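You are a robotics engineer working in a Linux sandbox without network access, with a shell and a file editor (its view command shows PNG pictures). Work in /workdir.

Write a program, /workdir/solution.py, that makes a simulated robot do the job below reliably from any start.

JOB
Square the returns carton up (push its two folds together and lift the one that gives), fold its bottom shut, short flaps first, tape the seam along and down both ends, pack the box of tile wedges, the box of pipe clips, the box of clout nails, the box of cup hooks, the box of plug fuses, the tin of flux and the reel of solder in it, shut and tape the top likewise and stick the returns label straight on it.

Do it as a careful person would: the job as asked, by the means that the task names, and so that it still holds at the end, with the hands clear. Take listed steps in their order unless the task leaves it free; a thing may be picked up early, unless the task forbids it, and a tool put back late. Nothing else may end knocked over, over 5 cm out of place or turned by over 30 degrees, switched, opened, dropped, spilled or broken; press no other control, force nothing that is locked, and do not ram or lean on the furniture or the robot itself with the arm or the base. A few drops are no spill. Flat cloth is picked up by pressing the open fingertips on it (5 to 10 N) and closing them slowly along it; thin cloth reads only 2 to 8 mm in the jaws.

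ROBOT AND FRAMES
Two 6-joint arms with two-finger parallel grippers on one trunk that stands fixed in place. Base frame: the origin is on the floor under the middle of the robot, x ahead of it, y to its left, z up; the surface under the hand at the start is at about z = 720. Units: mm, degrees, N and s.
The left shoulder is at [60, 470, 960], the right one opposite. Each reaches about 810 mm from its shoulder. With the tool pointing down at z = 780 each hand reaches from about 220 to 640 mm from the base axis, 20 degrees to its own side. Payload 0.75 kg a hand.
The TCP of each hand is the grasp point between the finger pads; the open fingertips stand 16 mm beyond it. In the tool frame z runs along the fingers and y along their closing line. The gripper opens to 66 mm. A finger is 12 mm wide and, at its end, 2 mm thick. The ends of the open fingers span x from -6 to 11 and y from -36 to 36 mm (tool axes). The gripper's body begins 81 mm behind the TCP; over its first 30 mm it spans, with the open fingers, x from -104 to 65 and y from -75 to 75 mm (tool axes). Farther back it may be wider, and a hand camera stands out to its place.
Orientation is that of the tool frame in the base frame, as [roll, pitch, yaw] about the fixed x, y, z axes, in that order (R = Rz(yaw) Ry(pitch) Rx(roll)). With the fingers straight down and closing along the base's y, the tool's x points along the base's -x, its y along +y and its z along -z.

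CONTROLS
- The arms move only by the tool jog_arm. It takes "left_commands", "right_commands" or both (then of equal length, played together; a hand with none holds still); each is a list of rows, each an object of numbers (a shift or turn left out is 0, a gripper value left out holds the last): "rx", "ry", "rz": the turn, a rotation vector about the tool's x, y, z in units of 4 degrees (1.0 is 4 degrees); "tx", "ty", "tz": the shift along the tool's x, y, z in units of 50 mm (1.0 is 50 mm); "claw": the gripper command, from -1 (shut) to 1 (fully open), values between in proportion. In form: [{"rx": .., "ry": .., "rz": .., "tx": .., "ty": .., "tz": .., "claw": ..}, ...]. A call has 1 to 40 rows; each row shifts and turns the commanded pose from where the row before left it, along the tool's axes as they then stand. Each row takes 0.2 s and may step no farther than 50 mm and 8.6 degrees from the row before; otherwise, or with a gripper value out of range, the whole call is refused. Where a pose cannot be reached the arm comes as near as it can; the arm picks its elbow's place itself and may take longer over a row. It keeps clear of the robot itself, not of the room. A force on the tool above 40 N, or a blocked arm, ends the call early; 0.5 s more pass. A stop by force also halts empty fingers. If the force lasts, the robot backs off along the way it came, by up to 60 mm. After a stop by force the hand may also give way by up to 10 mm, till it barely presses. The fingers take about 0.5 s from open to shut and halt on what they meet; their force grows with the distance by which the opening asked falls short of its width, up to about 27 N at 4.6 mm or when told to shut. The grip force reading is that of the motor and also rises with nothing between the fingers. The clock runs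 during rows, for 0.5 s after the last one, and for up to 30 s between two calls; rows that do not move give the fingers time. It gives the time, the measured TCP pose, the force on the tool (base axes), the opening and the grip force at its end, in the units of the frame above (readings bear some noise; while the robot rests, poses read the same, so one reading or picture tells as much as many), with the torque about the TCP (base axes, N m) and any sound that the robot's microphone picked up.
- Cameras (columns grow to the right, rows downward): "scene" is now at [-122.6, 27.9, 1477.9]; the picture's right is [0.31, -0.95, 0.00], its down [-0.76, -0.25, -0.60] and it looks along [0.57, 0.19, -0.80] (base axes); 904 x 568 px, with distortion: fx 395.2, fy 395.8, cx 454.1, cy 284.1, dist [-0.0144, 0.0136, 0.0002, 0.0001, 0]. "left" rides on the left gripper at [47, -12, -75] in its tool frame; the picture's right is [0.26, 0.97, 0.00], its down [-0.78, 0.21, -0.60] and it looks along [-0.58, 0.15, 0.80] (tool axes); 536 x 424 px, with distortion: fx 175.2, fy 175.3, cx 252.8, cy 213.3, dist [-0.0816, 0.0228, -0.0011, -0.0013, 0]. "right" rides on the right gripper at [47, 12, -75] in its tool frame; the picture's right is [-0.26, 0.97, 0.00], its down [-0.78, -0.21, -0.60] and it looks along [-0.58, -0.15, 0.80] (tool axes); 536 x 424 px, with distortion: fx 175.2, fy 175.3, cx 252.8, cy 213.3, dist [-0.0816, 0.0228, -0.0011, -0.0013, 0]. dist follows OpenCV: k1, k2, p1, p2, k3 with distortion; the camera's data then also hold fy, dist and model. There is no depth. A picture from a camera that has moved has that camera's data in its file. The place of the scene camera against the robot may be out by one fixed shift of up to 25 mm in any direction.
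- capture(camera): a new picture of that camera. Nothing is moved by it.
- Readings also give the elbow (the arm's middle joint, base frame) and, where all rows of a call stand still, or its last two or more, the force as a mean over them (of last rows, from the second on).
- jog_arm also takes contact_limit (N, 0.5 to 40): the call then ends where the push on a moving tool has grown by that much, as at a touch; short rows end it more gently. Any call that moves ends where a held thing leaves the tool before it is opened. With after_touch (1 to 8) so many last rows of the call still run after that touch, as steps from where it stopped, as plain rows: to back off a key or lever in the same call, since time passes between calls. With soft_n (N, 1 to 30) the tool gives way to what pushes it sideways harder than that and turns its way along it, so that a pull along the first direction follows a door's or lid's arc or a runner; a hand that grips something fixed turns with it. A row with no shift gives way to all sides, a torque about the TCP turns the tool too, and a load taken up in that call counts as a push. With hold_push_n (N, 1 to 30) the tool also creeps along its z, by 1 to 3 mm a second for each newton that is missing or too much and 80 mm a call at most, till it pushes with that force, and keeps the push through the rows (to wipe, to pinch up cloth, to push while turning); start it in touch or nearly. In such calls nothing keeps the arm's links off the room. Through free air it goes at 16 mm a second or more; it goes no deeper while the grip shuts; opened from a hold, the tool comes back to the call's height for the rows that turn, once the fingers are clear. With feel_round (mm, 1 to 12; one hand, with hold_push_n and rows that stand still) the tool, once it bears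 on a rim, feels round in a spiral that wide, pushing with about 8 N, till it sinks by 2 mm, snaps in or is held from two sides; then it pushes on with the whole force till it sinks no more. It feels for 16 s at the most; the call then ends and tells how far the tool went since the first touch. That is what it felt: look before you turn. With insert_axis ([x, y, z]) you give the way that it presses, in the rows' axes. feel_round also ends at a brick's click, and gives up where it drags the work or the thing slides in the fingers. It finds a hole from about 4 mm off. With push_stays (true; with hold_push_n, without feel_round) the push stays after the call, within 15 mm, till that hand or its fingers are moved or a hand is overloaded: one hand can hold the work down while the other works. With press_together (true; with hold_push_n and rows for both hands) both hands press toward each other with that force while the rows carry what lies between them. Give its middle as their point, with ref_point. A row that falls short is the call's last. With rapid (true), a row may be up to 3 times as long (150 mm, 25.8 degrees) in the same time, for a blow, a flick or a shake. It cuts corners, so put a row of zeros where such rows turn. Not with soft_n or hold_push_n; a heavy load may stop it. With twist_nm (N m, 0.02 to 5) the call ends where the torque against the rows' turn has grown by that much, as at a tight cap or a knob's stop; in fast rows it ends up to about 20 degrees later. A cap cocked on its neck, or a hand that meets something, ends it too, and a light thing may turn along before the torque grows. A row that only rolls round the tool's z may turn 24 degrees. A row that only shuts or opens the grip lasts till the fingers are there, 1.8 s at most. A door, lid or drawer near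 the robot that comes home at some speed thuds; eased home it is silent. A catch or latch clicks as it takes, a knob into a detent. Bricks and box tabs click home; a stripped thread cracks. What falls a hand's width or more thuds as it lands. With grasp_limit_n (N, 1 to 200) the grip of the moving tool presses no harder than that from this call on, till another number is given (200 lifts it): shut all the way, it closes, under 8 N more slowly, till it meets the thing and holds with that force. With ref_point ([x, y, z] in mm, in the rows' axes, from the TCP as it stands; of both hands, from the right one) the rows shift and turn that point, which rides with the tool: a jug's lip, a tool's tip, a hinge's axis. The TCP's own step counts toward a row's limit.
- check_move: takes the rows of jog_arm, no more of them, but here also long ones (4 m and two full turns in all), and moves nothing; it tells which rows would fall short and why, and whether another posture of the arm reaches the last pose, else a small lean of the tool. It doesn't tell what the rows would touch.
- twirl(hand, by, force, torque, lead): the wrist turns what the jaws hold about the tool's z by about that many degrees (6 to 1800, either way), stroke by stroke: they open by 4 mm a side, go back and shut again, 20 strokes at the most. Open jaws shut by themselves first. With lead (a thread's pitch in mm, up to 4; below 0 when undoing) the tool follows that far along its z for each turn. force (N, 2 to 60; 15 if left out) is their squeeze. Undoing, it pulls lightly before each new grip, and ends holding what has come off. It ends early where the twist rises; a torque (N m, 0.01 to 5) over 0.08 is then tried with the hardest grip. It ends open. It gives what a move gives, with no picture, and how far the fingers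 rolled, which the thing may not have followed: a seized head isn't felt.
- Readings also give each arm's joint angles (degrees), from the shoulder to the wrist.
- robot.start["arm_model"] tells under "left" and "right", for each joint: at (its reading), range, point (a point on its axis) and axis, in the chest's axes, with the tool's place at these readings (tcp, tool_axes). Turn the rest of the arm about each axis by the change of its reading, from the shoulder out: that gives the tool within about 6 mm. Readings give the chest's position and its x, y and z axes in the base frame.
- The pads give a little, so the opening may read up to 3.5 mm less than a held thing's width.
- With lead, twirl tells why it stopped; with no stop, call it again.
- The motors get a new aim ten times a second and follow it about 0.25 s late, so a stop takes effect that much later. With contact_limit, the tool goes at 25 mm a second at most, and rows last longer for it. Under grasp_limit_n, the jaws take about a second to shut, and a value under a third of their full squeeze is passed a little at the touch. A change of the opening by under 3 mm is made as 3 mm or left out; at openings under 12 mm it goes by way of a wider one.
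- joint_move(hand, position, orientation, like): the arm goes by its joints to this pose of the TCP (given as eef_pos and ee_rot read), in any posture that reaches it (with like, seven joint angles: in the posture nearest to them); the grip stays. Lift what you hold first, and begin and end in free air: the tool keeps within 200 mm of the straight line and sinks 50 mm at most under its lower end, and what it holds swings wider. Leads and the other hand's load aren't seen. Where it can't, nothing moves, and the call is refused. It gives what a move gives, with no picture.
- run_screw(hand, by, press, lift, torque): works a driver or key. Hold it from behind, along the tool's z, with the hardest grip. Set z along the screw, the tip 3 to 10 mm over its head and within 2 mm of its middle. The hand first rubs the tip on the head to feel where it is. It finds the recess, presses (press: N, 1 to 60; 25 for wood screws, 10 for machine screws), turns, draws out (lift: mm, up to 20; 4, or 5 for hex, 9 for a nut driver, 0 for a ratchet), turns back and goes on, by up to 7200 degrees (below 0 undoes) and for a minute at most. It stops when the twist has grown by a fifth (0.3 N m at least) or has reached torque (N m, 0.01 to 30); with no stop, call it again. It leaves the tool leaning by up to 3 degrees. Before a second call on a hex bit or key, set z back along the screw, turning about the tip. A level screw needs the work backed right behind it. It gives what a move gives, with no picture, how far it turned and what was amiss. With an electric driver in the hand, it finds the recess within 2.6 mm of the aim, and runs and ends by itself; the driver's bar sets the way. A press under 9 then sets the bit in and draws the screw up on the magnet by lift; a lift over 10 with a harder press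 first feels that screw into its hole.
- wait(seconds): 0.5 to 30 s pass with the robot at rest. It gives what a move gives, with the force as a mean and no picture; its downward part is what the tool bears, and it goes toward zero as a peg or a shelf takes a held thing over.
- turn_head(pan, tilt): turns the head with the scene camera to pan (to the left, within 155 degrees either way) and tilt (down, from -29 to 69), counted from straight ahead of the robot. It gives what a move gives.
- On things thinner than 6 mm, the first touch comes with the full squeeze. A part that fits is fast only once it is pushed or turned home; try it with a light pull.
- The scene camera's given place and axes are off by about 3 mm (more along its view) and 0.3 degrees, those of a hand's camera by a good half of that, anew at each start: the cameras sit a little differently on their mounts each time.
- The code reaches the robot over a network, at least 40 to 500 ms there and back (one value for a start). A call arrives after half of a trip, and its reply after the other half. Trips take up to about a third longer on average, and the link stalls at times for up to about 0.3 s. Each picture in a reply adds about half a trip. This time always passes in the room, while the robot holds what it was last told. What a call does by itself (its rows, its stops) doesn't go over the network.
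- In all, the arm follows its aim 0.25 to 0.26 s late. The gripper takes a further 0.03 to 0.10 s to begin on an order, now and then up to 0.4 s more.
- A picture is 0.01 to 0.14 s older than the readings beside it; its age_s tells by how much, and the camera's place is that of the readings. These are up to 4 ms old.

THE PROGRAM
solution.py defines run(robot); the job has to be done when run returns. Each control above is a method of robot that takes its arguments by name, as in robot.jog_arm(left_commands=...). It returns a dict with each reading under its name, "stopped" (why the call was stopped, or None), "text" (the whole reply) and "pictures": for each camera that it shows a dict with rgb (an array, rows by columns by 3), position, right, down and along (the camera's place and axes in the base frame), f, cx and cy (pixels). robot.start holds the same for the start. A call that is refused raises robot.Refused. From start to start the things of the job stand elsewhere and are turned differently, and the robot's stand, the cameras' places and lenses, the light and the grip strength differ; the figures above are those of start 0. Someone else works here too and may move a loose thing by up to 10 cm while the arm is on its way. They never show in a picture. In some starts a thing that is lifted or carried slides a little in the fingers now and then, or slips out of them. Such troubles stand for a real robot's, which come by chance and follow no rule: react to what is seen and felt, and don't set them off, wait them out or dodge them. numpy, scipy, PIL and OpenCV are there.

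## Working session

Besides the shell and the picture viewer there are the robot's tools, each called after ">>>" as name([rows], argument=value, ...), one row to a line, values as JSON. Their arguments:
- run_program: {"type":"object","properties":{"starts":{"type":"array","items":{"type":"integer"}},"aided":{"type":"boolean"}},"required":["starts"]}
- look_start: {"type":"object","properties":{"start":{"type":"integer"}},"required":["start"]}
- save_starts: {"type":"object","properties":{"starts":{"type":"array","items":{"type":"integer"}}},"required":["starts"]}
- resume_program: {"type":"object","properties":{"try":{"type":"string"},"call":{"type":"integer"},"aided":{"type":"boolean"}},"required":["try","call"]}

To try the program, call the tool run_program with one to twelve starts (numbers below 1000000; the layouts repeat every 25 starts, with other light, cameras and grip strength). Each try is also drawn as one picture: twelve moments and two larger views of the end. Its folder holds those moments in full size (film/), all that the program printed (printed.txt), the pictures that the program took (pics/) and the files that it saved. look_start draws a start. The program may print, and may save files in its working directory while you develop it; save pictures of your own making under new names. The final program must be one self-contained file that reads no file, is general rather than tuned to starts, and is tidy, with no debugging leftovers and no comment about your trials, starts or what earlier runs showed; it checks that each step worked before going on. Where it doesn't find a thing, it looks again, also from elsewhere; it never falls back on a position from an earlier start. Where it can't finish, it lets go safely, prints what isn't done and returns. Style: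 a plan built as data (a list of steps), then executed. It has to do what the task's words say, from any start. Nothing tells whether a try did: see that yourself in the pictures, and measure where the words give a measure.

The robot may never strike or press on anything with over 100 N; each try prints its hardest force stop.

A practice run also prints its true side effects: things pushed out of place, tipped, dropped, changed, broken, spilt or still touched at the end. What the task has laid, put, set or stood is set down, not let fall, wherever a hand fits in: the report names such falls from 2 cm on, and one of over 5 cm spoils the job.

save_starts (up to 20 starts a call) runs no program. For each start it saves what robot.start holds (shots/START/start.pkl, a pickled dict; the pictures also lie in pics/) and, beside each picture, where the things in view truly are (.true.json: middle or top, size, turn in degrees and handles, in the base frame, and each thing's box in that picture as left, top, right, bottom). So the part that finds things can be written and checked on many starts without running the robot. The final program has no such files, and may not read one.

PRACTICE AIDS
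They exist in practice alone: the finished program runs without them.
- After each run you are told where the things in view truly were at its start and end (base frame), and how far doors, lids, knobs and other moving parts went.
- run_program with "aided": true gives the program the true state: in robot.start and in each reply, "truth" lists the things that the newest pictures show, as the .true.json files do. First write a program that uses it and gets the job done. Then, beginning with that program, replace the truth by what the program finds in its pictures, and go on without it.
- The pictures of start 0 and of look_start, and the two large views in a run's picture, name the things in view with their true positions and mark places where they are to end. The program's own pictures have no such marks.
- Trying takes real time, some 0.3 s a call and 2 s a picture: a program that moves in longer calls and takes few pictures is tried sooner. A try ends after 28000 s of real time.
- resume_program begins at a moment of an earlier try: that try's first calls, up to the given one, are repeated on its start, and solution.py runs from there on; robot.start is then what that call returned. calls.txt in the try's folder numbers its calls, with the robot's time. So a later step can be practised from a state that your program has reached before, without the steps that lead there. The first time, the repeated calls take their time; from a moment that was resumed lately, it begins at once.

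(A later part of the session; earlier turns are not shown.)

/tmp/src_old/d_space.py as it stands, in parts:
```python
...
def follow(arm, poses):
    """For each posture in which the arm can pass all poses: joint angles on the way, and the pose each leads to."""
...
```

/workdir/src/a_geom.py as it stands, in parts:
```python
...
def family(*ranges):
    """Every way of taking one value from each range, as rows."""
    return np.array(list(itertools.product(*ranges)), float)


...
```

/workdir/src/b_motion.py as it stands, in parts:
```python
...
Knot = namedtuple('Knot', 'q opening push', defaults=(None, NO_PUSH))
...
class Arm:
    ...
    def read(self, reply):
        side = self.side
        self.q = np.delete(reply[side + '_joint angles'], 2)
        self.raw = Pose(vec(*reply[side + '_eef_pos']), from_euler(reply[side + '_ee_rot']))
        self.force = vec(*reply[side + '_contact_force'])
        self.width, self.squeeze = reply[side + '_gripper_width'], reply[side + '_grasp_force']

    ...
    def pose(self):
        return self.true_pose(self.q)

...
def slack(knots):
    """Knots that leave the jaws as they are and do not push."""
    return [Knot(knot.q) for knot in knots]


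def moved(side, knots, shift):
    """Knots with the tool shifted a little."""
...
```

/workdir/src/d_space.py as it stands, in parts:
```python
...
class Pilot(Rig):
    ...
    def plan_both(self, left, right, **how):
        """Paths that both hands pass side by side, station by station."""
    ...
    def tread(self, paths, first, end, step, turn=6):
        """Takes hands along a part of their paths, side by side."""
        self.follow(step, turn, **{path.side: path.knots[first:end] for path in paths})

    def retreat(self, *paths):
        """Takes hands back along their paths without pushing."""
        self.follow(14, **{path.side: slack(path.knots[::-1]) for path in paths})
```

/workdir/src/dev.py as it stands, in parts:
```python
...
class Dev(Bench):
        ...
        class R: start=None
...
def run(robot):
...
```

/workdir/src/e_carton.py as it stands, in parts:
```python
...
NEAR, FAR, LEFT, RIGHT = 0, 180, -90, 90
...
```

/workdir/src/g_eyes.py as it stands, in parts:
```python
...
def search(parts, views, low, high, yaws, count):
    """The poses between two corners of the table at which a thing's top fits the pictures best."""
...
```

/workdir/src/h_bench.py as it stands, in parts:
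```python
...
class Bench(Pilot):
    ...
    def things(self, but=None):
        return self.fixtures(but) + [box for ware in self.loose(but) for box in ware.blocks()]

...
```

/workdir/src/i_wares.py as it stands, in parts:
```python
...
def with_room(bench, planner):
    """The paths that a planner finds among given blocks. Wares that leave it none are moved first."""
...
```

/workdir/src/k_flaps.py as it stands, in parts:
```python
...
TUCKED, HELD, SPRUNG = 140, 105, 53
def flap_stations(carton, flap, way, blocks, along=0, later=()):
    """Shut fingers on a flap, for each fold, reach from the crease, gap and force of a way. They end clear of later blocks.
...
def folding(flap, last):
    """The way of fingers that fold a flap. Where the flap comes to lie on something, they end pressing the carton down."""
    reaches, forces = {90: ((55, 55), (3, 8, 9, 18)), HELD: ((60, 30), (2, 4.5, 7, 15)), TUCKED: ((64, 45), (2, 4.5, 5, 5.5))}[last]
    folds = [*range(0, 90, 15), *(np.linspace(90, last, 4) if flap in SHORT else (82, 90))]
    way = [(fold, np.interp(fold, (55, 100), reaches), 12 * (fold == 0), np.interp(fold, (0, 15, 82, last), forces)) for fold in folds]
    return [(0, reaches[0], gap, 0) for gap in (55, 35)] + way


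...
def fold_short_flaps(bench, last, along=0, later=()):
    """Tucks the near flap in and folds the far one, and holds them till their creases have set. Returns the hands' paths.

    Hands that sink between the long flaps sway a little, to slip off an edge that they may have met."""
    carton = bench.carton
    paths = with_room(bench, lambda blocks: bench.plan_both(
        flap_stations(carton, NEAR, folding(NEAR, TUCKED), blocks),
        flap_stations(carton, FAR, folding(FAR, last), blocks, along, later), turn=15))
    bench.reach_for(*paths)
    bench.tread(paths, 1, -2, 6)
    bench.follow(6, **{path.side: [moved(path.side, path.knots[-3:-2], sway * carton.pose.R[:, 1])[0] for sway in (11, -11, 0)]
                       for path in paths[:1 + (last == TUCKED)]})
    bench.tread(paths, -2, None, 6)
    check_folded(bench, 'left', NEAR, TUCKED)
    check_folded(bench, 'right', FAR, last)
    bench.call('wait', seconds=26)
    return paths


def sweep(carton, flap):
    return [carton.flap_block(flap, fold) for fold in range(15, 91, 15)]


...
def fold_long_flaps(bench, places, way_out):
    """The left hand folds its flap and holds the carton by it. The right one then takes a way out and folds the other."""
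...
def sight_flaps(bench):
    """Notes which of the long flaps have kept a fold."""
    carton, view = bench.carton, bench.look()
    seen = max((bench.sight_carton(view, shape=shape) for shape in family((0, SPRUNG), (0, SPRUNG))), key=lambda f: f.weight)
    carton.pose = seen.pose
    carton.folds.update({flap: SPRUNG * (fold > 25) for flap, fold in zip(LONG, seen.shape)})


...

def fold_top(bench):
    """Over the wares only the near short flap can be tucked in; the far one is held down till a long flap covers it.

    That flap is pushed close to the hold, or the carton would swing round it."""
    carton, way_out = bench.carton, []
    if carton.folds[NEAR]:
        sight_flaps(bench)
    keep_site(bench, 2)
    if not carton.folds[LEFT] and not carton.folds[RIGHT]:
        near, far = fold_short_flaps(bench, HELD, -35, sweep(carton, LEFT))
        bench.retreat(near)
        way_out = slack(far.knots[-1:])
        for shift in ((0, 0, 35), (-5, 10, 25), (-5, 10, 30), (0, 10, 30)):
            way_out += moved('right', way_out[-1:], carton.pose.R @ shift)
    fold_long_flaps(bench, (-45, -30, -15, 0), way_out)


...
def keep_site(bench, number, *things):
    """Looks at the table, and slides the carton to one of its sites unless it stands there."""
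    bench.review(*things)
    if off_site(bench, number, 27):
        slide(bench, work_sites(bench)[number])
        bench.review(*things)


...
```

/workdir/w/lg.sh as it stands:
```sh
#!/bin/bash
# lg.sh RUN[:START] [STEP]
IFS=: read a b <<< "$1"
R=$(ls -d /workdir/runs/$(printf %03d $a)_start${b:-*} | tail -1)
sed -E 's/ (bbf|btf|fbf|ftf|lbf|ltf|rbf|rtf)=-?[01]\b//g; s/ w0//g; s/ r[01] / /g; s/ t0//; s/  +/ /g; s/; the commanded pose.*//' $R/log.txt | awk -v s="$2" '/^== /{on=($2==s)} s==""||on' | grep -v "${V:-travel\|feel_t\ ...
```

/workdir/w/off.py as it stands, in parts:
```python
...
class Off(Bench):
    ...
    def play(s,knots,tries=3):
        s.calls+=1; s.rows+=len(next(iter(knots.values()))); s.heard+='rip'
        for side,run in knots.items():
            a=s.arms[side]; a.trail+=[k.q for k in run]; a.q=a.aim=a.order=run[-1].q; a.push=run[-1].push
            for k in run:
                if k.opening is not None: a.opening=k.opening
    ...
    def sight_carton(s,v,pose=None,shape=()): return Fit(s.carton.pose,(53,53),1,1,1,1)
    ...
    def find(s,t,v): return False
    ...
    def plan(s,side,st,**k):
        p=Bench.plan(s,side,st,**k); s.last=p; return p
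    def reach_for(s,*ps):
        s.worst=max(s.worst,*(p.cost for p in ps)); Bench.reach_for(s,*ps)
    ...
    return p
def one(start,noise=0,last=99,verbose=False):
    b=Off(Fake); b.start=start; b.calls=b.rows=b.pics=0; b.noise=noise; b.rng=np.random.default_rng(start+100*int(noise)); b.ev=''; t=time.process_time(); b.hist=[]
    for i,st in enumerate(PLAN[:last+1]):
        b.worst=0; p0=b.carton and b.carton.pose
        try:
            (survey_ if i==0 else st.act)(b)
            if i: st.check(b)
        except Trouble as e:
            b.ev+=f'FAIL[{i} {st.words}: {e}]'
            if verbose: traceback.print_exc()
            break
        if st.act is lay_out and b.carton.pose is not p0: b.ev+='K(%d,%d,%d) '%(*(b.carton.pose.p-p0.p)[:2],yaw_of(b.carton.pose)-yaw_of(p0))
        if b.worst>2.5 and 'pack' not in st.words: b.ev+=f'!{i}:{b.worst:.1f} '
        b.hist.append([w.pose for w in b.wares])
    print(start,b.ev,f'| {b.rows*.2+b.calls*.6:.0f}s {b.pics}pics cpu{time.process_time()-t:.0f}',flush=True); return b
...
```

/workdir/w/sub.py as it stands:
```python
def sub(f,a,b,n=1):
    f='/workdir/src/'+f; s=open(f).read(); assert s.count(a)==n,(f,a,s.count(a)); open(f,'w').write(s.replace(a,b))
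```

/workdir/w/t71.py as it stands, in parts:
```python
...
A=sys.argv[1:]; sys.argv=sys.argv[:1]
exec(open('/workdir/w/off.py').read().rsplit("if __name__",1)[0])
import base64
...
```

```bash
cd /workdir; cat src/b_motion.py
```

```text
# ---------------------------------------------------------------- moving the arms

STIFFNESS = vec(75, 265, 227, 80, 150, 12)
# How far each joint rests from its aim: by its load, by friction and by friction under load; and the doubt in that.
LAG = np.array([[0, 0.08, 0.04, 0.3, 0.15, 0], [0.12, 0.2, 0.1, 0.25, 0.2, 0.2], [0, 0.07, 0.09, 0, 0, 0]]).T
LAG_DOUBT = np.array([[0.01, 0.08, 0.06, 0.6, 0.5, 0.01], [0.08] * 6, [0.01, 0.03, 0.03, 0.01, 0.01, 0.01]]).T
OPEN, SHUT = 66.0, 0.0
NO_PUSH = np.zeros(3)
Way = namedtuple('Way', 'pose opening push', defaults=(None, NO_PUSH))
Knot = namedtuple('Knot', 'q opening push', defaults=(None, NO_PUSH))
Load = namedtuple('Load', 'balls weight centre point up')
NO_LOAD = Load(np.zeros((0, 4)), 0.0, np.zeros(3), TIP * Z, None)


def gravity_torques(side, q):
    k = links(side, q)
    fore = unit(k.wrist - k.elbow)
    masses = [(0.8, (SHOULDER[side] + k.elbow) / 2, 2), (0.45, k.elbow + 120 * fore, 3),
              (0.35, k.wrist - 40 * fore, 4), (0.8, k.wrist + 85 * k.tool.R[:, 2], 6)]
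    origins = [SHOULDER[side], SHOULDER[side], k.elbow, k.wrist, k.wrist, k.wrist]
    out = np.zeros(6)
    for mass, at, joints in masses:
        for i in range(joints):
            arm, axis = at - origins[i], k.axes[i]
            out[i] += 9.81e-3 * mass * (arm[0] * axis[1] - arm[1] * axis[0])
    return out


def lag_terms(side, q, drag):
    weight = gravity_torques(side, q)
    return np.column_stack([weight, -drag, -drag * np.abs(weight)])


def across(orders):
    """Joint aims of the arms (row, arm, joint), changed so that a wrist passes its straight posture in one pure step.

    Returns all but the first, each with the number of the row that it stems from."""
    orders[..., 4] = np.copysign(np.maximum(np.abs(orders[..., 4]), 2), orders[..., 4])
    out, stems = [], []
    for i, (a, b) in enumerate(zip(orders, orders[1:])):
        passing = a[:, 4] * b[:, 4] < 0
        for end in (a, b) if passing.any() else ():
            out.append((a + b) / 2)
            out[-1][passing, 4] = np.copysign(2, end[passing, 4])
        out.append(b)
        stems += [i] * (len(out) - len(stems))
    return list(zip(out, stems))


class Arm:
    """One arm: turns true tool poses into commands and readings into true poses."""

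    def __init__(self, side):
        self.side = side
        self.zero, self.base, self.mount = np.zeros(6), np.zeros(3), np.zeros(6)
        self.sent = self.order = self.aim = self.q = None
        self.lag, self.rests, self.exact = LAG.copy(), [], False
        self.load, self.borne, self.held, self.trail = NO_LOAD, 0.0, None, []
        self.drag, self.push, self.opening = np.zeros(6), np.zeros(3), OPEN

    def read(self, reply):
        side = self.side
        self.q = np.delete(reply[side + '_joint angles'], 2)
        self.raw = Pose(vec(*reply[side + '_eef_pos']), from_euler(reply[side + '_ee_rot']))
        self.force = vec(*reply[side + '_contact_force'])
        self.width, self.squeeze = reply[side + '_gripper_width'], reply[side + '_grasp_force']

    def restart(self):
        """Takes the measured pose for the commanded one, as the robot does after a stop."""
        self.sent, self.order, self.aim, self.exact = self.raw, self.q, self.q, False
        self.drag, self.push = np.zeros(6), np.zeros(3)

    def fall_short(self, before, after, text):
        """Works out what stays commanded when a row between two joint aims ends as a reply's text tells."""
        short = re.search(r'short by ([\d.]+)', text)
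        length = norm(links(self.side, before).tool.p - links(self.side, after).tool.p) + 1e-6
        self.order = after + min(float(short.group(1)) / length if short else 0, 1) * (before - after)
        if short and abs(self.q[4]) < 5:
            self.order += (self.q[3] - self.order[3]) * vec(0, 0, 0, 1, 0, -1)
        self.sent, self.exact = links(self.side, self.order).tool, False

    def true_pose(self, q):
        return links(self.side, q + self.zero).tool.shifted(self.base)

    @property
    def pose(self):
        return self.true_pose(self.q)

    @property
    def goal(self):
        return self.true_pose(self.aim)

    def options(self, pose):
        return postures(self.side, pose.shifted(-self.base)) - self.zero

    def solve(self, pose, near):
        q = min(self.options(pose), key=lambda a: np.abs(a - near).sum())
        if margin(q) < 1:
            raise OutOfReach(f'the {self.side} hand cannot reach {pose.p.round()}')
        return q

    def learn(self):
        """Refits the joints' lag to where the arm has come to rest in free air."""
        if self.borne or abs(self.q[4]) < 12 or self.q[2] < 35 or np.abs(self.q - self.order).max() > 4:
            return
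        self.rests.append((lag_terms(self.side, self.q, self.drag), self.q - self.order))
        terms, errors = map(np.array, zip(*self.rests))
        for i in range(6):
            prior = (0.3 / LAG_DOUBT[i]) ** 2
            self.lag[i] = np.linalg.solve(terms[:, i].T @ terms[:, i] + np.diag(prior),
                                          terms[:, i].T @ errors[:, i] + prior * LAG[i])

    def head_for(self, knot):
        """The joint aims that make the soft joints stand at a knot while the tool bears its load and pushes."""
        self.drag = np.clip(self.drag + (knot.q - self.aim) / 0.4, -1, 1)
        self.aim, self.push = knot.q, knot.push
        self.borne += np.clip(self.load.weight - self.borne, -1.5, 1.5)
        R, lift = links(self.side, self.aim).tool.R, self.borne * Z
        torque = np.cross(R @ self.load.point, self.push) + np.cross(R @ self.load.centre, lift)
        give = np.degrees(jacobian(self.side, self.aim).T @ np.append(self.push + lift, torque) / 1000 / STIFFNESS)
        order = self.aim + give - (self.lag * lag_terms(self.side, self.aim, self.drag)).sum(1)
        order[2] = max(order[2], UPPER_BEND + 6)
        return np.clip(order, LIMITS[:, 0] + 0.5, LIMITS[:, 1] - 0.5)

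    def row(self, order, opening):
        """The row for jog_arm that leads on to the given joint aims."""
        delta = self.sent.inverse() @ links(self.side, order).tool
        turn = to_rotvec(delta.R)
        part = min(1, 49.5 / (norm(delta.p) + 1e-9), 8.55 / (norm(turn) + 1e-9))
        shift, turn = part * delta.p, part * turn
        self.sent, self.order = self.sent @ Pose(shift, from_rotvec(turn)), order
        row = dict(zip(('tx', 'ty', 'tz', 'rx', 'ry', 'rz'), [*(shift / 50).tolist(), *(turn / 4).tolist()]))
        if opening is not None:
            row['claw'], self.opening = claw(opening), opening
        return row


def slack(knots):
    """Knots that leave the jaws as they are and do not push."""
    return [Knot(knot.q) for knot in knots]


def moved(side, knots, shift):
    """Knots with the tool shifted a little."""
    def move(q):
        slopes = jacobian(side, q) * np.repeat((1, 200), 3)[:, None]
        return q + np.degrees(np.linalg.solve(slopes.T @ slopes + 100 * np.eye(6), shift @ slopes[:3]))

    return [knot._replace(q=move(knot.q)) for knot in knots]


def claw(opening):
    return float(2 * opening / OPEN - 1)


class Rig:
    """The robot with both arms."""

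    def __init__(self, robot):
        self.robot = robot
        self.arms = {side: Arm(side) for side in SIDES}
        self.left, self.right = self.arms['left'], self.arms['right']
        self.head_shift, self.head_mount, self.whites, self.heard = np.zeros(3), np.zeros(6), {}, ''
        for arm in self.arms.values():
            arm.read(robot.start)
            arm.restart()

    def call(self, control, **arguments):
        reply = getattr(self.robot, control)(**arguments)
        if 'left_eef_pos' in reply:
            for arm in self.arms.values():
                arm.read(reply)
        self.heard += reply.get('heard') or ''
        if reply.get('stopped'):
            for arm in self.arms.values():
                arm.restart()
            raise Trouble(reply['stopped'])
        return reply

    def move(self, step=30, turn=6, **ways):
        """Takes one or both hands straight to a pose or Way each."""
        ways = {side: way if isinstance(way, Way) else Way(way) for side, way in ways.items()}
        count = max(max(norm(way.pose.p - self.arms[side].goal.p) / 25, way.pose.angle_to(self.arms[side].goal) / 8, 1)
                    for side, way in ways.items())
        knots = {}
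        for side, way in ways.items():
            arm = self.arms[side]
            knots[side] = [Knot(arm.aim)]
            for f in np.linspace(0, 1, math.ceil(count) + 1)[1:]:
                q = arm.solve(arm.goal.toward(way.pose, f), knots[side][-1].q)
                knots[side].append(Knot(q, way.opening, arm.push + f * (way.push - arm.push)))
        self.follow(step, turn, **{side: run[1:] for side, run in knots.items()})

    def follow(self, step=30, turn=6, **knots):
        """Takes one or both arms through Knots, side by side, at most step mm and turn degrees in a row."""
        rows = {side: [] for side in knots}
        last = {side: Knot(self.arms[side].aim, None, self.arms[side].push) for side in knots}
        for pair in zip(*knots.values()):
            target = dict(zip(knots, pair))
            count = max(self.rows_needed(side, last[side], knot, step, turn) for side, knot in target.items())
            for side, (q, opening, push) in target.items():
                rows[side] += [Knot(last[side].q + f * (q - last[side].q), opening,
                                    last[side].push + f * (push - last[side].push)) for f in np.arange(1, count + 1) / count]
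            last = target
        self.play(rows)

    @staticmethod
    def rows_needed(side, a, b, step, turn):
        poses = [links(side, q).tool for q in np.linspace(a.q, b.q, 5)]
        pace = max(max(norm(u.p - v.p) / step, u.angle_to(v) / turn) for u, v in zip(poses, poses[1:]))
        return math.ceil(max(4 * pace, np.abs(b.q - a.q).max() / 8, norm(b.push - a.push) / 5, 1) - 0.05)

    def play(self, knots, tries=3):
        """Sends one row for each knot. An arm that sticks at its straight wrist is bent through it from where it is."""
        arms = [self.arms[side] for side in knots]
        for arm in arms:
            arm.trail += [knot.q for knot in knots[arm.side]]
        orders = [[arm.order] + [arm.head_for(knot) for knot in knots[arm.side]] for arm in arms]
        rows = across(np.array(orders).swapaxes(0, 1))
        while rows:
            passed = [[arm.order for arm in arms]] + [order for order, _ in rows[:40]]
            reply = self.call('jog_arm', **{arm.side + '_commands': [arm.row(order[i], knots[arm.side][stem].opening)
                                                                    for order, stem in rows[:40]] for i, arm in enumerate(arms)})
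            short = {key.split()[0]: text for key, text in reply.items() if 'out of reach' in key}
            if not short:
                rows = rows[40:]
                continue
            number, tries = min(int(re.search(r'\d+', text).group()) for text in short.values()), tries - 1
            for arm, before, after in zip(arms, passed[number - 1], passed[number]):
                arm.fall_short(before, after, short.get(arm.side, ''))
            if not tries or any(abs(self.arms[side].q[4]) > 5 for side in short):
                for arm in arms:
                    arm.aim, arm.push = arm.q, NO_PUSH
                raise Trouble('an arm fell short at ' + ' and '.join(short.values()))
            through = np.array([arm.order for arm in arms])
            through[:, 4] = passed[number][:, 4]
            rows = [(through, rows[number - 1][1])] + rows[number - 1:]

    def pin(self, side):
        """Tells the robot an arm's present aim outright, so that it is known exactly again."""
        arm = self.arms[side]
        pose = links(side, arm.order).tool
        self.call('joint_move', hand=side, position=pose.p.tolist(), orientation=to_euler(pose.R),
                  like=np.insert(arm.order, 2, 0).tolist())
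        arm.sent, arm.exact = pose, True

    def grip(self, **openings):
        """Sets the jaws' openings while the hands stay as they are."""
        self.call('jog_arm', **{side + '_commands': [{'claw': claw(opening)}] for side, opening in openings.items()})
        for side, opening in openings.items():
            self.arms[side].opening = opening
```

```bash
cd /workdir; W=170 w/lg.sh 102:141 5 | head -16;  W=170 w/lg.sh 101:141 5 | head -9; grep -h "fold_short_flaps L.* R " runs/10[123]_*/log.txt | grep -v "R 4[5-9][0-9],-1[0-9][0-9],8[0-3]" | sed -E 's/ r[01] / /g; s/ w0//g; s/ t0//' | cut -c1-150 | awk 'NR%2==1' | head -24
```

```text
== 5 fold the bottom shut n=125 t=348 cpu=48
 [126s] C 443,20,856 y162 t90 bw=91
 carton 417,-63,163 -> 418,-63,162 q0.86
131 fold_short_flaps L 334,-34,893 e -5,4,-16 r2 F 4,-7,1 R 489,-87,911 e -1,-1,2 F -2,0,10
132 fold_short_flaps L 335,-37,900 e -4,2,-9 F -3,5,-1 R 493,-89,913 e 3,-3,3 F 6,6,9
133 fold_short_flaps L 317,-41,882 e -15,-5,-6 r2 F -1,5,0 R 519,-99,910 e 17,-10,23 r3 F 1,0,19
!! fold the bottom shut: a flap does not go down
!! FAILED at 5
== 5 fold the bottom shut n=125 t=366 cpu=66
 [126s] C 444,18,856 y162 t90 bw=91
 carton 420,-65,163 -> 421,-65,163 q0.86
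131 fold_short_flaps L 349,-33,900 e 7,8,-9 F 6,-8,2 R 484,-82,906 e -9,6,-3 F -2,2,5
132 fold_short_flaps L 341,-38,905 e 0,3,-4 F -1,6,2 R 490,-87,906 e -3,0,-4 F 6,7,3
133 fold_short_flaps L 328,-39,884 e -6,-1,-3 F 0,5,2 R 503,-92,884 e -1,-1,-2 F -8,-4,0
135 fold_bottom L 249,-7,983 e 1,2,0 F 3,-6,1 R 586,-121,982 e -1,1,1 F 8,4,1
 [138s] C 454,10,856 y158 t90 bw=92 lbf=87
 carton 421,-65,163 -> 423,-69,158 q0.74
131 fold_short_flaps L 319,-35,912 e 8,4,2 F 6,-8,4 R 454,-82,903 e -7,3,-7 F -3,0,4
133 fold_short_flaps L 297,-38,885 e -4,-2,-2 F 2,3,2 R 475,-92,884 e 2,-2,-3 F -6,-1,2
138 fold_short_flaps L 313,-38,909 e 3,0,-1 F -2,8,2 R 459,-84,905 e -3,-1,-5 F 5,7,4
131 fold_short_flaps L 349,-33,900 e 7,8,-9 F 6,-8,2 R 484,-82,906 e -9,6,-3 F -2,2,5
133 fold_short_flaps L 328,-39,884 e -6,-1,-3 F 0,5,2 R 503,-92,884 e -1,-1,-2 F -8,-4,0
119 fold_short_flaps L 307,-31,905 e 4,5,-5 F -1,6,3 R 451,-80,905 e -4,2,-5 F 4,7,3
118 fold_short_flaps L 327,-35,908 e 8,5,-1 F 7,-8,4 R 462,-83,906 e -8,5,-4 F -2,2,5
120 fold_short_flaps L 305,-40,883 e -5,-2,-4 F 0,6,2 R 484,-93,886 e 1,-2,-1 F -8,-3,1
132 fold_short_flaps L 316,-37,906 e 3,3,-3 F -1,7,6 R 462,-86,905 e -2,0,-5 F 6,6,2
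119 fold_short_flaps L 318,-35,914 e 8,4,4 F 5,-6,4 R 455,-82,907 e -6,4,-3 F -3,2,5
121 fold_short_flaps L 299,-37,885 e -2,0,-2 F 0,4,2 R 472,-92,886 e -1,-2,-2 F -7,-3,2
138 fold_short_flaps L 309,-38,906 e 1,2,-4 F -2,7,2 R 458,-83,904 e -3,0,-6 F 6,8,3
131 fold_short_flaps L 334,-34,893 e -5,4,-16 r2 F 4,-7,1 R 489,-87,911 e -1,-1,2 F -2,0,10
133 fold_short_flaps L 317,-41,882 e -15,-5,-6 r2 F -1,5,0 R 519,-99,910 e 17,-10,23 r3 F 1,0,19
119 fold_short_flaps L 312,-34,906 e 5,4,-4 F -1,7,3 R 455,-83,905 e -3,2,-5 F 4,7,3
136 fold_short_flaps L 318,-33,910 e 9,7,0 F 6,-6,4 R 453,-83,902 e -8,2,-8 r2 F -2,1,4
138 fold_short_flaps L 295,-36,883 e -5,1,-4 F 0,5,1 R 473,-91,885 e 1,-2,-2 F -6,-3,2
119 fold_short_flaps L 310,-34,905 e 3,4,-4 F -1,7,2 R 455,-84,907 e -3,1,-2 F 4,7,3
131 fold_short_flaps L 317,-31,908 e 7,6,-2 F 6,-7,4 R 454,-80,903 e -7,4,-7 F -4,0,4
133 fold_short_flaps L 297,-33,882 e -4,1,-5 F 0,5,2 R 475,-88,883 e 2,-1,-4 F -8,-5,1
119 fold_short_flaps L 314,-37,907 e 3,4,-3 F -2,8,5 R 460,-88,903 e -3,0,-7 F 4,6,2
```

```bash
cd /workdir; cat > w/t72.py <<'Q'
import glob,re,numpy as np
out=[]
for f in sorted(glob.glob('runs/09[57]_*/log.txt')+glob.glob('runs/10[123]_*/log.txt')):
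    t=open(f).read()
    m=re.search(r'== 5 (.*?)(== 6|$)',t,re.S)
    if not m: continue
    s=m.group(1); i=s.find('fold_short_flaps')
    if i<0: continue
    C0=re.findall(r'C (-?\d+),(-?\d+),\d+ y(-?\d+)',s[:i]); C1=re.findall(r'C (-?\d+),(-?\d+),\d+ y(-?\d+)',s[i:])
    if not C0 or not C1: continue
    a,b=np.array(C0[-1],float),np.array(C1[0],float)
    def mid(c): h=np.radians(c[2]); return c[:2]+87*np.array([-np.sin(h),np.cos(h)])
    d=mid(b)-mid(a); h=np.radians(a[2]); out.append('%s:%+.0f/%+.0f/%+.0f'%(f[5:8]+f[14:17],d@[np.cos(h),np.sin(h)],d@[-np.sin(h),np.cos(h)],b[2]-a[2]))
print(' '.join(out))
Q
python3 w/t72.py
```

```text
095126:+1/+4/-1 095128:-5/+6/+0 095135:-3/+4/-2 095136:-2/+3/-2 095137:-6/+3/-4 095138:-5/+2/-2 095140:-5/+4/-1 095141:-4/+4/-2 095142:-4/+4/-2 095143:-10/+4/-2 095144:-2/+5/-2 095145:-3/+6/-2 097135:-6/+3/-1 097137:-4/+5/-3 097138:-6/+3/-1 097140:-1/+7/-1 097141:-5/+5/-3 097142:-8/+3/-3 097143:-4/+5/-3 097146:-5/+4/-2 097147:-7/+4/-3 097148:-8/+6/-2 097149:-9/+6/-1 101137:-6/+3/-3 101140:-4/+5/-2 101141:-6/+4/-4 101142:-3/+6/-2 101143:-11/+3/-2 101146:-6/+3/-2 101147:-9/+7/-2 102140:-4/+4/-2 102142:-7/+5/-1 103140:-5/+4/-2 103142:-6/+3/-2 103146:-4/+4/-3 103147:-8/+4/-4
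```

```bash
cd /workdir; ls runs/102_start141/film; cat w/fm.py; tail -5 runs/102_start141/printed.txt | cut -c1-600; tail -8 runs/102_start141/calls.txt | cut -c1-200
```

```text
00_0s.png
01_29s.png
02_53s.png
03_95s.png
04_122s.png
05_171s.png
06_209s.png
07_237s.png
08_241s.png
09_303s.png
10_348s.png
11_408s.png
# fm.py RUN idx... : crops of film frames -> w/m.jpg
import sys,glob
from PIL import Image,ImageDraw
d=sorted(glob.glob('/workdir/runs/%03d_*'%int(sys.argv[1].split(':')[0])+(sys.argv[1].split(':')[1] if ':' in sys.argv[1] else '')))[-1]; fs=sorted(glob.glob(d+'/film/*.png')); print([f.split('/')[-1][:-4] for f in fs])
ids=[int(a) for a in sys.argv[2:]]; cols=2 if len(ids)<5 else 3; w0=1200//cols; h0=w0*2//3
W=Image.new('RGB',(1200,h0*((len(ids)+cols-1)//cols)))
    m=Image.open(fs[i]).convert('RGB'); w,h=m.size; m=m.crop((int(w*.25),int(h*.15),int(w*.8),int(h*.735))).resize((w0,h0),Image.LANCZOS).point(lambda v:255*(v/255)**.7)
    ImageDraw.Draw(m).text((3,3),fs[i].split('/')[-1][:-4],fill='yellow'); W.paste(m,(k%cols*w0,k//cols*h0))
W.save('/workdir/w/m.jpg')
fold the bottom shut: a flap does not go down
FAILED at 5
132 373.0 s jog_arm
133 375.2 s jog_arm
134 384.0 s jog_arm
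135 386.1 s jog_arm
136 389.6 s jog_arm
137 398.4 s jog_arm
138 401.0 s jog_arm
139 408.3 s jog_arm
```

```bash
cd /workdir; ls runs/102_start141/ | tail -12; tail -12 runs/102_start141/log.txt | cut -c1-260; python3 w/fm.py 102:141 10 11
```

```text
film
film.png
log.txt
pics
printed.txt
solution.py
state00.pk
state01.pk
state02.pk
state03.pk
state04.pk
state05.pk
128 grip L 245,-7,985 e -1,-1,2 r0 F -1,3,0 w0
129 travel R 583,-119,981 e -2,2,0 r0 F -3,-2,-1 w30
130 grip R 584,-119,982 e -1,3,1 r0 F -6,-4,-2 w0
131 fold_short_flaps L 334,-34,893 e -5,4,-16 r2 F 4,-7,1 w0 R 489,-87,911 e -1,-1,2 r0 F -2,0,10 w0
132 fold_short_flaps L 335,-37,900 e -4,2,-9 r1 F -3,5,-1 w0 R 493,-89,913 e 3,-3,3 r0 F 6,6,9 w0
133 fold_short_flaps L 317,-41,882 e -15,-5,-6 r2 F -1,5,0 w0 R 519,-99,910 e 17,-10,23 r3 F 1,0,19 w0
!! fold the bottom shut: a flap does not go down
135 back_out R 583,-122,977 e -1,-1,-5 r0 F 9,6,0 w0
136 travel R 320,-475,1051 e 2,0,-1 r0 F 3,0,0 w0
138 back_out L 248,-4,984 e 2,2,1 r0 F 4,-7,1 w0
139 travel L 314,466,1054 e 0,1,2 r1 F 3,-1,1 w0
!! FAILED at 5
['00_0s', '01_29s', '02_53s', '03_95s', '04_122s', '05_171s', '06_209s', '07_237s', '08_241s', '09_303s', '10_348s', '11_408s']
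```

View /workdir/w/m.jpg

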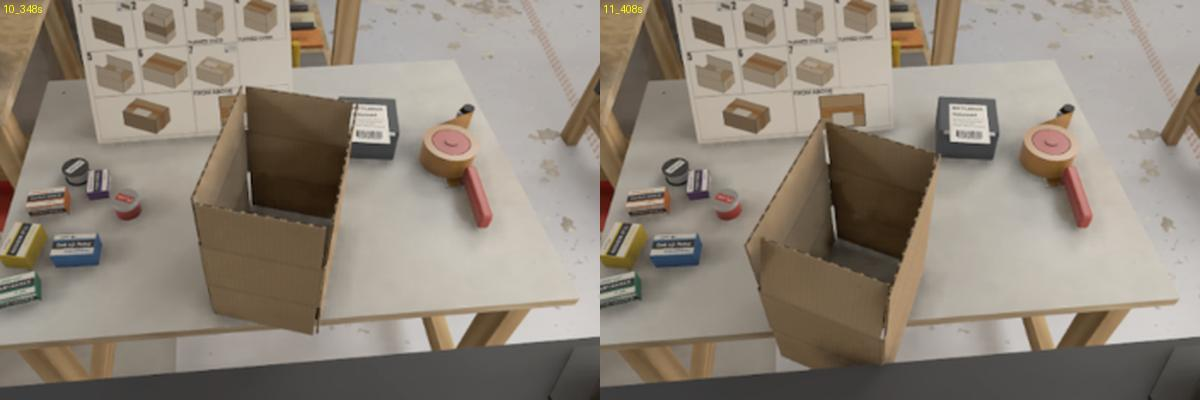

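```bash
cd /workdir; cat > w/e.py <<'Q'
exec(open('/workdir/w/sub.py').read())
sub('k_flaps.py','''    """Tucks the near flap in and folds the far one, and holds them till their creases have set. Returns the hands' paths.

    Hands that sink between the long flaps sway a little, to slip off an edge that they may have met."""
    carton = bench.carton
    paths = with_room(bench, lambda blocks: bench.plan_both(
        flap_stations(carton, NEAR, folding(NEAR, TUCKED), blocks),
        flap_stations(carton, FAR, folding(FAR, last), blocks, along, later), turn=15))
''','''    """Tucks the near flap in and folds the far one, and holds them till their creases have set. Returns the hands' paths.

    Hands that sink between the long flaps sway a little, to slip off an edge that they may have met."""
    carton = bench.carton
    paths = with_room(bench, lambda blocks: bench.plan_both(
        flap_stations(carton, NEAR, folding(NEAR, TUCKED), blocks),
        flap_stations(carton, FAR, folding(FAR, last), blocks, along, later), turn=15))
''')
sub('k_flaps.py','''def fold_top(bench):
    """Over the wares only the near short flap can be tucked in; the far one is held down till a long flap covers it.

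    That flap is pushed close to the hold, or the carton would swing round it."""
    carton, way_out = bench.carton, []
    if carton.folds[NEAR]:
        sight_flaps(bench)
    keep_site(bench, 2)
    if not carton.folds[LEFT] and not carton.folds[RIGHT]:
        near, far = fold_short_flaps(bench, HELD, -35, sweep(carton, LEFT))
        bench.retreat(near)
        way_out = slack(far.knots[-1:])
        for shift in ((0, 0, 35), (-5, 10, 25), (-5, 10, 30), (0, 10, 30)):
            way_out += moved('right', way_out[-1:], carton.pose.R @ shift)
    fold_long_flaps(bench, (-45, -30, -15, 0), way_out)
''','''def hold_far_flap(bench):
    """Folds the top's short flaps, and pins the carton by the far one where the fingertips stick. Returns their way out."""
    carton, along = bench.carton, -35
    if carton.folds[NEAR]:
        far = bench.plan('right', flap_stations(carton, FAR, folding(FAR, HELD), bench.things(), along, sweep(carton, LEFT)), turn=15)
        bench.reach_for(far)
        bench.tread([far], 1, None, 6)
        check_folded(bench, 'right', FAR, HELD)
    else:
        near, far = fold_short_flaps(bench, HELD, along, sweep(carton, LEFT))
        bench.retreat(near)
    bench.follow(6, right=[Knot(bench.right.q, None, -18 * Z)])
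    way_out = slack(far.knots[-1:])
    for shift in ((0, 0, 35), (-5, 10, 25), (-5, 10, 30), (0, 10, 30)):
        way_out += moved('right', way_out[-1:], carton.pose.R @ shift)
    return way_out


def fold_top(bench):
    """Over the wares only the near short flap can be tucked in; the far one is held down till a long flap covers it.

    That flap is pushed close to the hold, or the carton would swing round it."""
    carton = bench.carton
    if carton.folds[NEAR]:
        sight_flaps(bench)
    keep_site(bench, 2)
    way_out = [] if carton.folds[LEFT] or carton.folds[RIGHT] else hold_far_flap(bench)
    fold_long_flaps(bench, (-45, -30, -15, 0), way_out)
''')
sub('k_flaps.py','''    seen = max((bench.sight_carton(view, shape=shape) for shape in family((0, SPRUNG), (0, SPRUNG))), key=lambda f: f.weight)
''','''    fits = [bench.sight_carton(view, shape=shape) for shape in family((0, SPRUNG), (0, SPRUNG))]
    seen = max(fits, key=lambda f: (max(f.shape) < 75, f.weight))
''')
Q
python3 w/e.py; cat >> w/off.py <<'Q'
Q
python3 - <<'Q'
s=open('/workdir/w/off.py').read()
s=s.replace("def one(start","""_cf=check_folded
def check_folded(b,side,flap,fold):
    _cf(b,side,flap,fold)
    if fold==HELD: b.right.q=moved('right',[Knot(b.right.q)],b.carton.pose.R@(15,0,-11))[0].q
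def one(start""",1)
s=s.replace("a.q=a.aim=a.order=run[-1].q","a.q=a.aim=a.order=run[-1].q")
open('/workdir/w/off.py','w').write(s)
Q
export OMP_NUM_THREADS=1 OPENBLAS_NUM_THREADS=1; time python3 w/off.py "(1,12,16,18,20,7)" 5 16; cat src/d_space.py | sed -n '/^class Pilot/,$p'
```

```text
12 T1l1.8 T3l1.9 !6:5.5 p0l3.2 p1l3.0 p2l2.2 p3l2.2 D4 p4l3.1 p5l2.0 p6l2.6 drawl1.3 L-38  | 664s 58pics cpu10
1 T2r3.0 T5l1.9 K(4,76,0) !3:2.5 !6:5.5 p0l4.3 p1l4.5 p2r2.1 p3l2.4 p4l3.1 p5l2.1 p6l2.4 drawr1.1 L-38  | 683s 57pics cpu14
16 T0l1.9 D4 !3:3.4 !6:6.4 p0l2.4 p1l3.0 p2l2.4 p3l2.4 p4l2.9 p5l2.1 p6l2.6 drawl1.3 L-38  | 647s 56pics cpu9
18 T5l3.5 !3:3.2 !6:5.7 p0l2.8 p1l3.7 p2l2.0 p3l2.3 p4l2.9 p5l1.8 p6l2.1 drawl1.3 L-38  | 638s 55pics cpu9
20 K(12,-1,-1) !6:5.5 p0l3.0 p1l3.3 p2l2.0 p3l2.6 p4l3.0 p5l2.1 p6l2.9 drawr1.1 L-38  | 641s 53pics cpu14
7 T1l2.0 T4r3.4 !3:2.7 !6:5.6 p0l3.0 p1l3.1 p2l2.5 p3l4.1 p4r3.0 p5l3.1 p6l2.2 drawr1.1 L-38  | 662s 57pics cpu18
class Pilot(Rig):
    """The robot, with a sense of the room that its arms need."""

    def balls(self, side, q=None, opening=None, load=None):
        arm = self.arms[side]
        q = arm.aim if q is None else q
        return arm_balls(side, arm.true_pose(q), q, arm.opening if opening is None else opening, load or arm.load)

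    def swept(self, side, knots=(Knot(None),), load=None):
        """The room that an arm takes as it stands, or at all of some knots."""
        return joined(*(coarse(self.balls(side, knot.q, knot.opening, load)) for knot in knots))

    def room_at(self, side, station, picks, q, load, partner):
        balls = arm_balls(side, Pose(station.poses.p[picks], station.poses.R[picks]), q, station.opening, load)
        body = Balls(balls.centres[:, -len(PALM) - len(LIMB_RADII):], balls.radii[-len(PALM) - len(LIMB_RADII):])
        shunned = Block(SLAB.pose.shifted(-1.5 * station.push), SLAB.half + 6)
        gaps = [gap_to_blocks(balls, [*station.avoid, SLAB, shunned]), gap_to_blocks(body, [*station.touch, TOP])]
        return np.min(gaps if partner is None else [*gaps, gap_between(balls, partner) - 15], 0)

    def costs(self, side, stations, want, turn, stay, load, partners):
        """Dynamic programming over the stations' poses and both wrist postures."""
        arm, total, before, trail = self.arms[side], None, None, []
        for station, partner in zip(stations, partners):
            count = len(station.poses.p)
            q, axes = arm.options(station.poses).reshape(-1, 6), np.tile(station.poses.R.reshape(-1, 9), (2, 1))
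            own = (strain(q).reshape(2, -1) + station.cost).ravel()
            live = np.flatnonzero(own < np.inf)
            if total is None:
                apart = np.abs(q[live] - arm.aim)
                reach, came = 0.02 * apart.sum(1) + np.where(stay & (apart.max(1) > 40), np.inf, 0), live
            else:
                was, was_q, was_axes = before
                barred = distance.cdist(q[live], was_q, 'chebyshev') > 40
                if turn is None:
                    barred |= live[:, None] % count != was % count
                else:
                    barred |= axes[live] @ was_axes.T < 1 + 2 * cos_sin(turn)[0]
                step = np.where(barred, np.inf, total + 0.04 * distance.cdist(q[live], was_q))
                reach, came = step.min(1), step.argmin(1)
            keep = reach < np.inf
            if not keep.any():
                raise OutOfReach(f'the {side} hand cannot reach {station.poses.p[0].round()}')
            live, reach, came = live[keep], reach[keep], came[keep]
            picks, back = np.unique(live % count, return_inverse=True)
            room = self.room_at(side, station, picks, q[picks], load, partner)[back]
            keep = room > 0
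            if not keep.any():
                raise OutOfReach(f'the {side} hand finds no room at {station.poses.p[0].round()}')
            live, room = live[keep], room[keep]
            total = reach[keep] + own[live] + 4 * np.maximum(0, 1 - room / want) ** 2
            before = live, q[live], axes[live]
            trail.append((live % count, q[live], came[keep], room))
        return total, trail

    def plan(self, side, stations, want=12, turn=None, stay=False, load=None, beside=None):
        """The best path that takes one pose from each station.

        The whole arm keeps clear of a station's blocks to avoid, and all but the fingers and their load of those to
        touch, if it can by want mm. From station to station the tool turns by turn degrees at most; without turn it
        takes the same pick at all of them. With stay the path begins near the present joint angles. The other arm
        takes the room that beside lists, station by station (None for none), or else stands as it does."""
        partners = beside or [self.swept(other(side))]
        partners = partners + partners[-1:] * len(stations)
        total, trail = self.costs(side, stations, want, turn, stay, load or self.arms[side].load, partners)
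        at, knots, picks, room = total.argmin(), [], [], math.inf
        for station, (pick, q, came, gap) in zip(stations[::-1], trail[::-1]):
            knots.insert(0, Knot(q[at], station.opening, station.push))
            picks.insert(0, pick[at])
            room, at = min(room, gap[at]), came[at]
        return Path(side, knots, picks, total.min() / len(stations), room)

    def rate(self, side, stations, want=12, beside=None):
        """For each pick, the cost of the path that takes it at all stations; infinite where there is none."""
        rates = np.full(len(stations[0].poses.p), np.inf)
        try:
            total, trail = self.costs(side, stations, want, None, False, NO_LOAD, [beside] * len(stations))
        except OutOfReach:
            return rates
        np.minimum.at(rates, trail[-1][0], total / len(stations))
        return rates

    def plan_both(self, left, right, **how):
        """Paths that both hands pass side by side, station by station."""
        stations = {'left': left, 'right': right}
        for side in SIDES:
            first = self.plan(side, stations[side], beside=[None], **how)
            taken = [self.swept(side, [knot]) for knot in first.knots]
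            try:
                second = self.plan(other(side), stations[other(side)], beside=taken, **how)
            except OutOfReach:
                if side == SIDES[-1]:
                    raise
                continue
            return sorted((first, second), key=lambda path: path.side)

    def travel(self, side, goal, blocks):
        """Takes an arm through free air to the given joint angles."""
        arm, partner = self.arms[side], self.swept(other(side))
        if np.abs(goal - arm.aim).max() < 0.1:
            return

        def room(q):
            balls = self.balls(side, q)
            if arm.load.up is not None and (arm.true_pose(q).R @ arm.load.up)[2] < -0.25:
                return -1
            return min(gap_to_blocks(balls, [*blocks, *FURNITURE]), gap_between(balls, partner) - 15)

        step, turn = (25, 4) if arm.load.weight else (40, 7)
        self.follow(step, turn, **{side: [Knot(q) for q in route(side, arm.aim, goal, room)]})
        arm.trail = [goal]
        arm.learn()

    def approach(self, path, blocks):
        """Brings a hand to the beginning of its path."""
        side, (q, opening, _) = path.side, path.knots[0]
        self.travel(side, q, blocks)
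        if opening != self.arms[side].opening:
            self.grip(**{side: opening})

    def tread(self, paths, first, end, step, turn=6):
        """Takes hands along a part of their paths, side by side."""
        self.follow(step, turn, **{path.side: path.knots[first:end] for path in paths})

    def retreat(self, *paths):
        """Takes hands back along their paths without pushing."""
        self.follow(14, **{path.side: slack(path.knots[::-1]) for path in paths})
real	0m43.035s
user	1m13.506s
sys	0m2.599s
```

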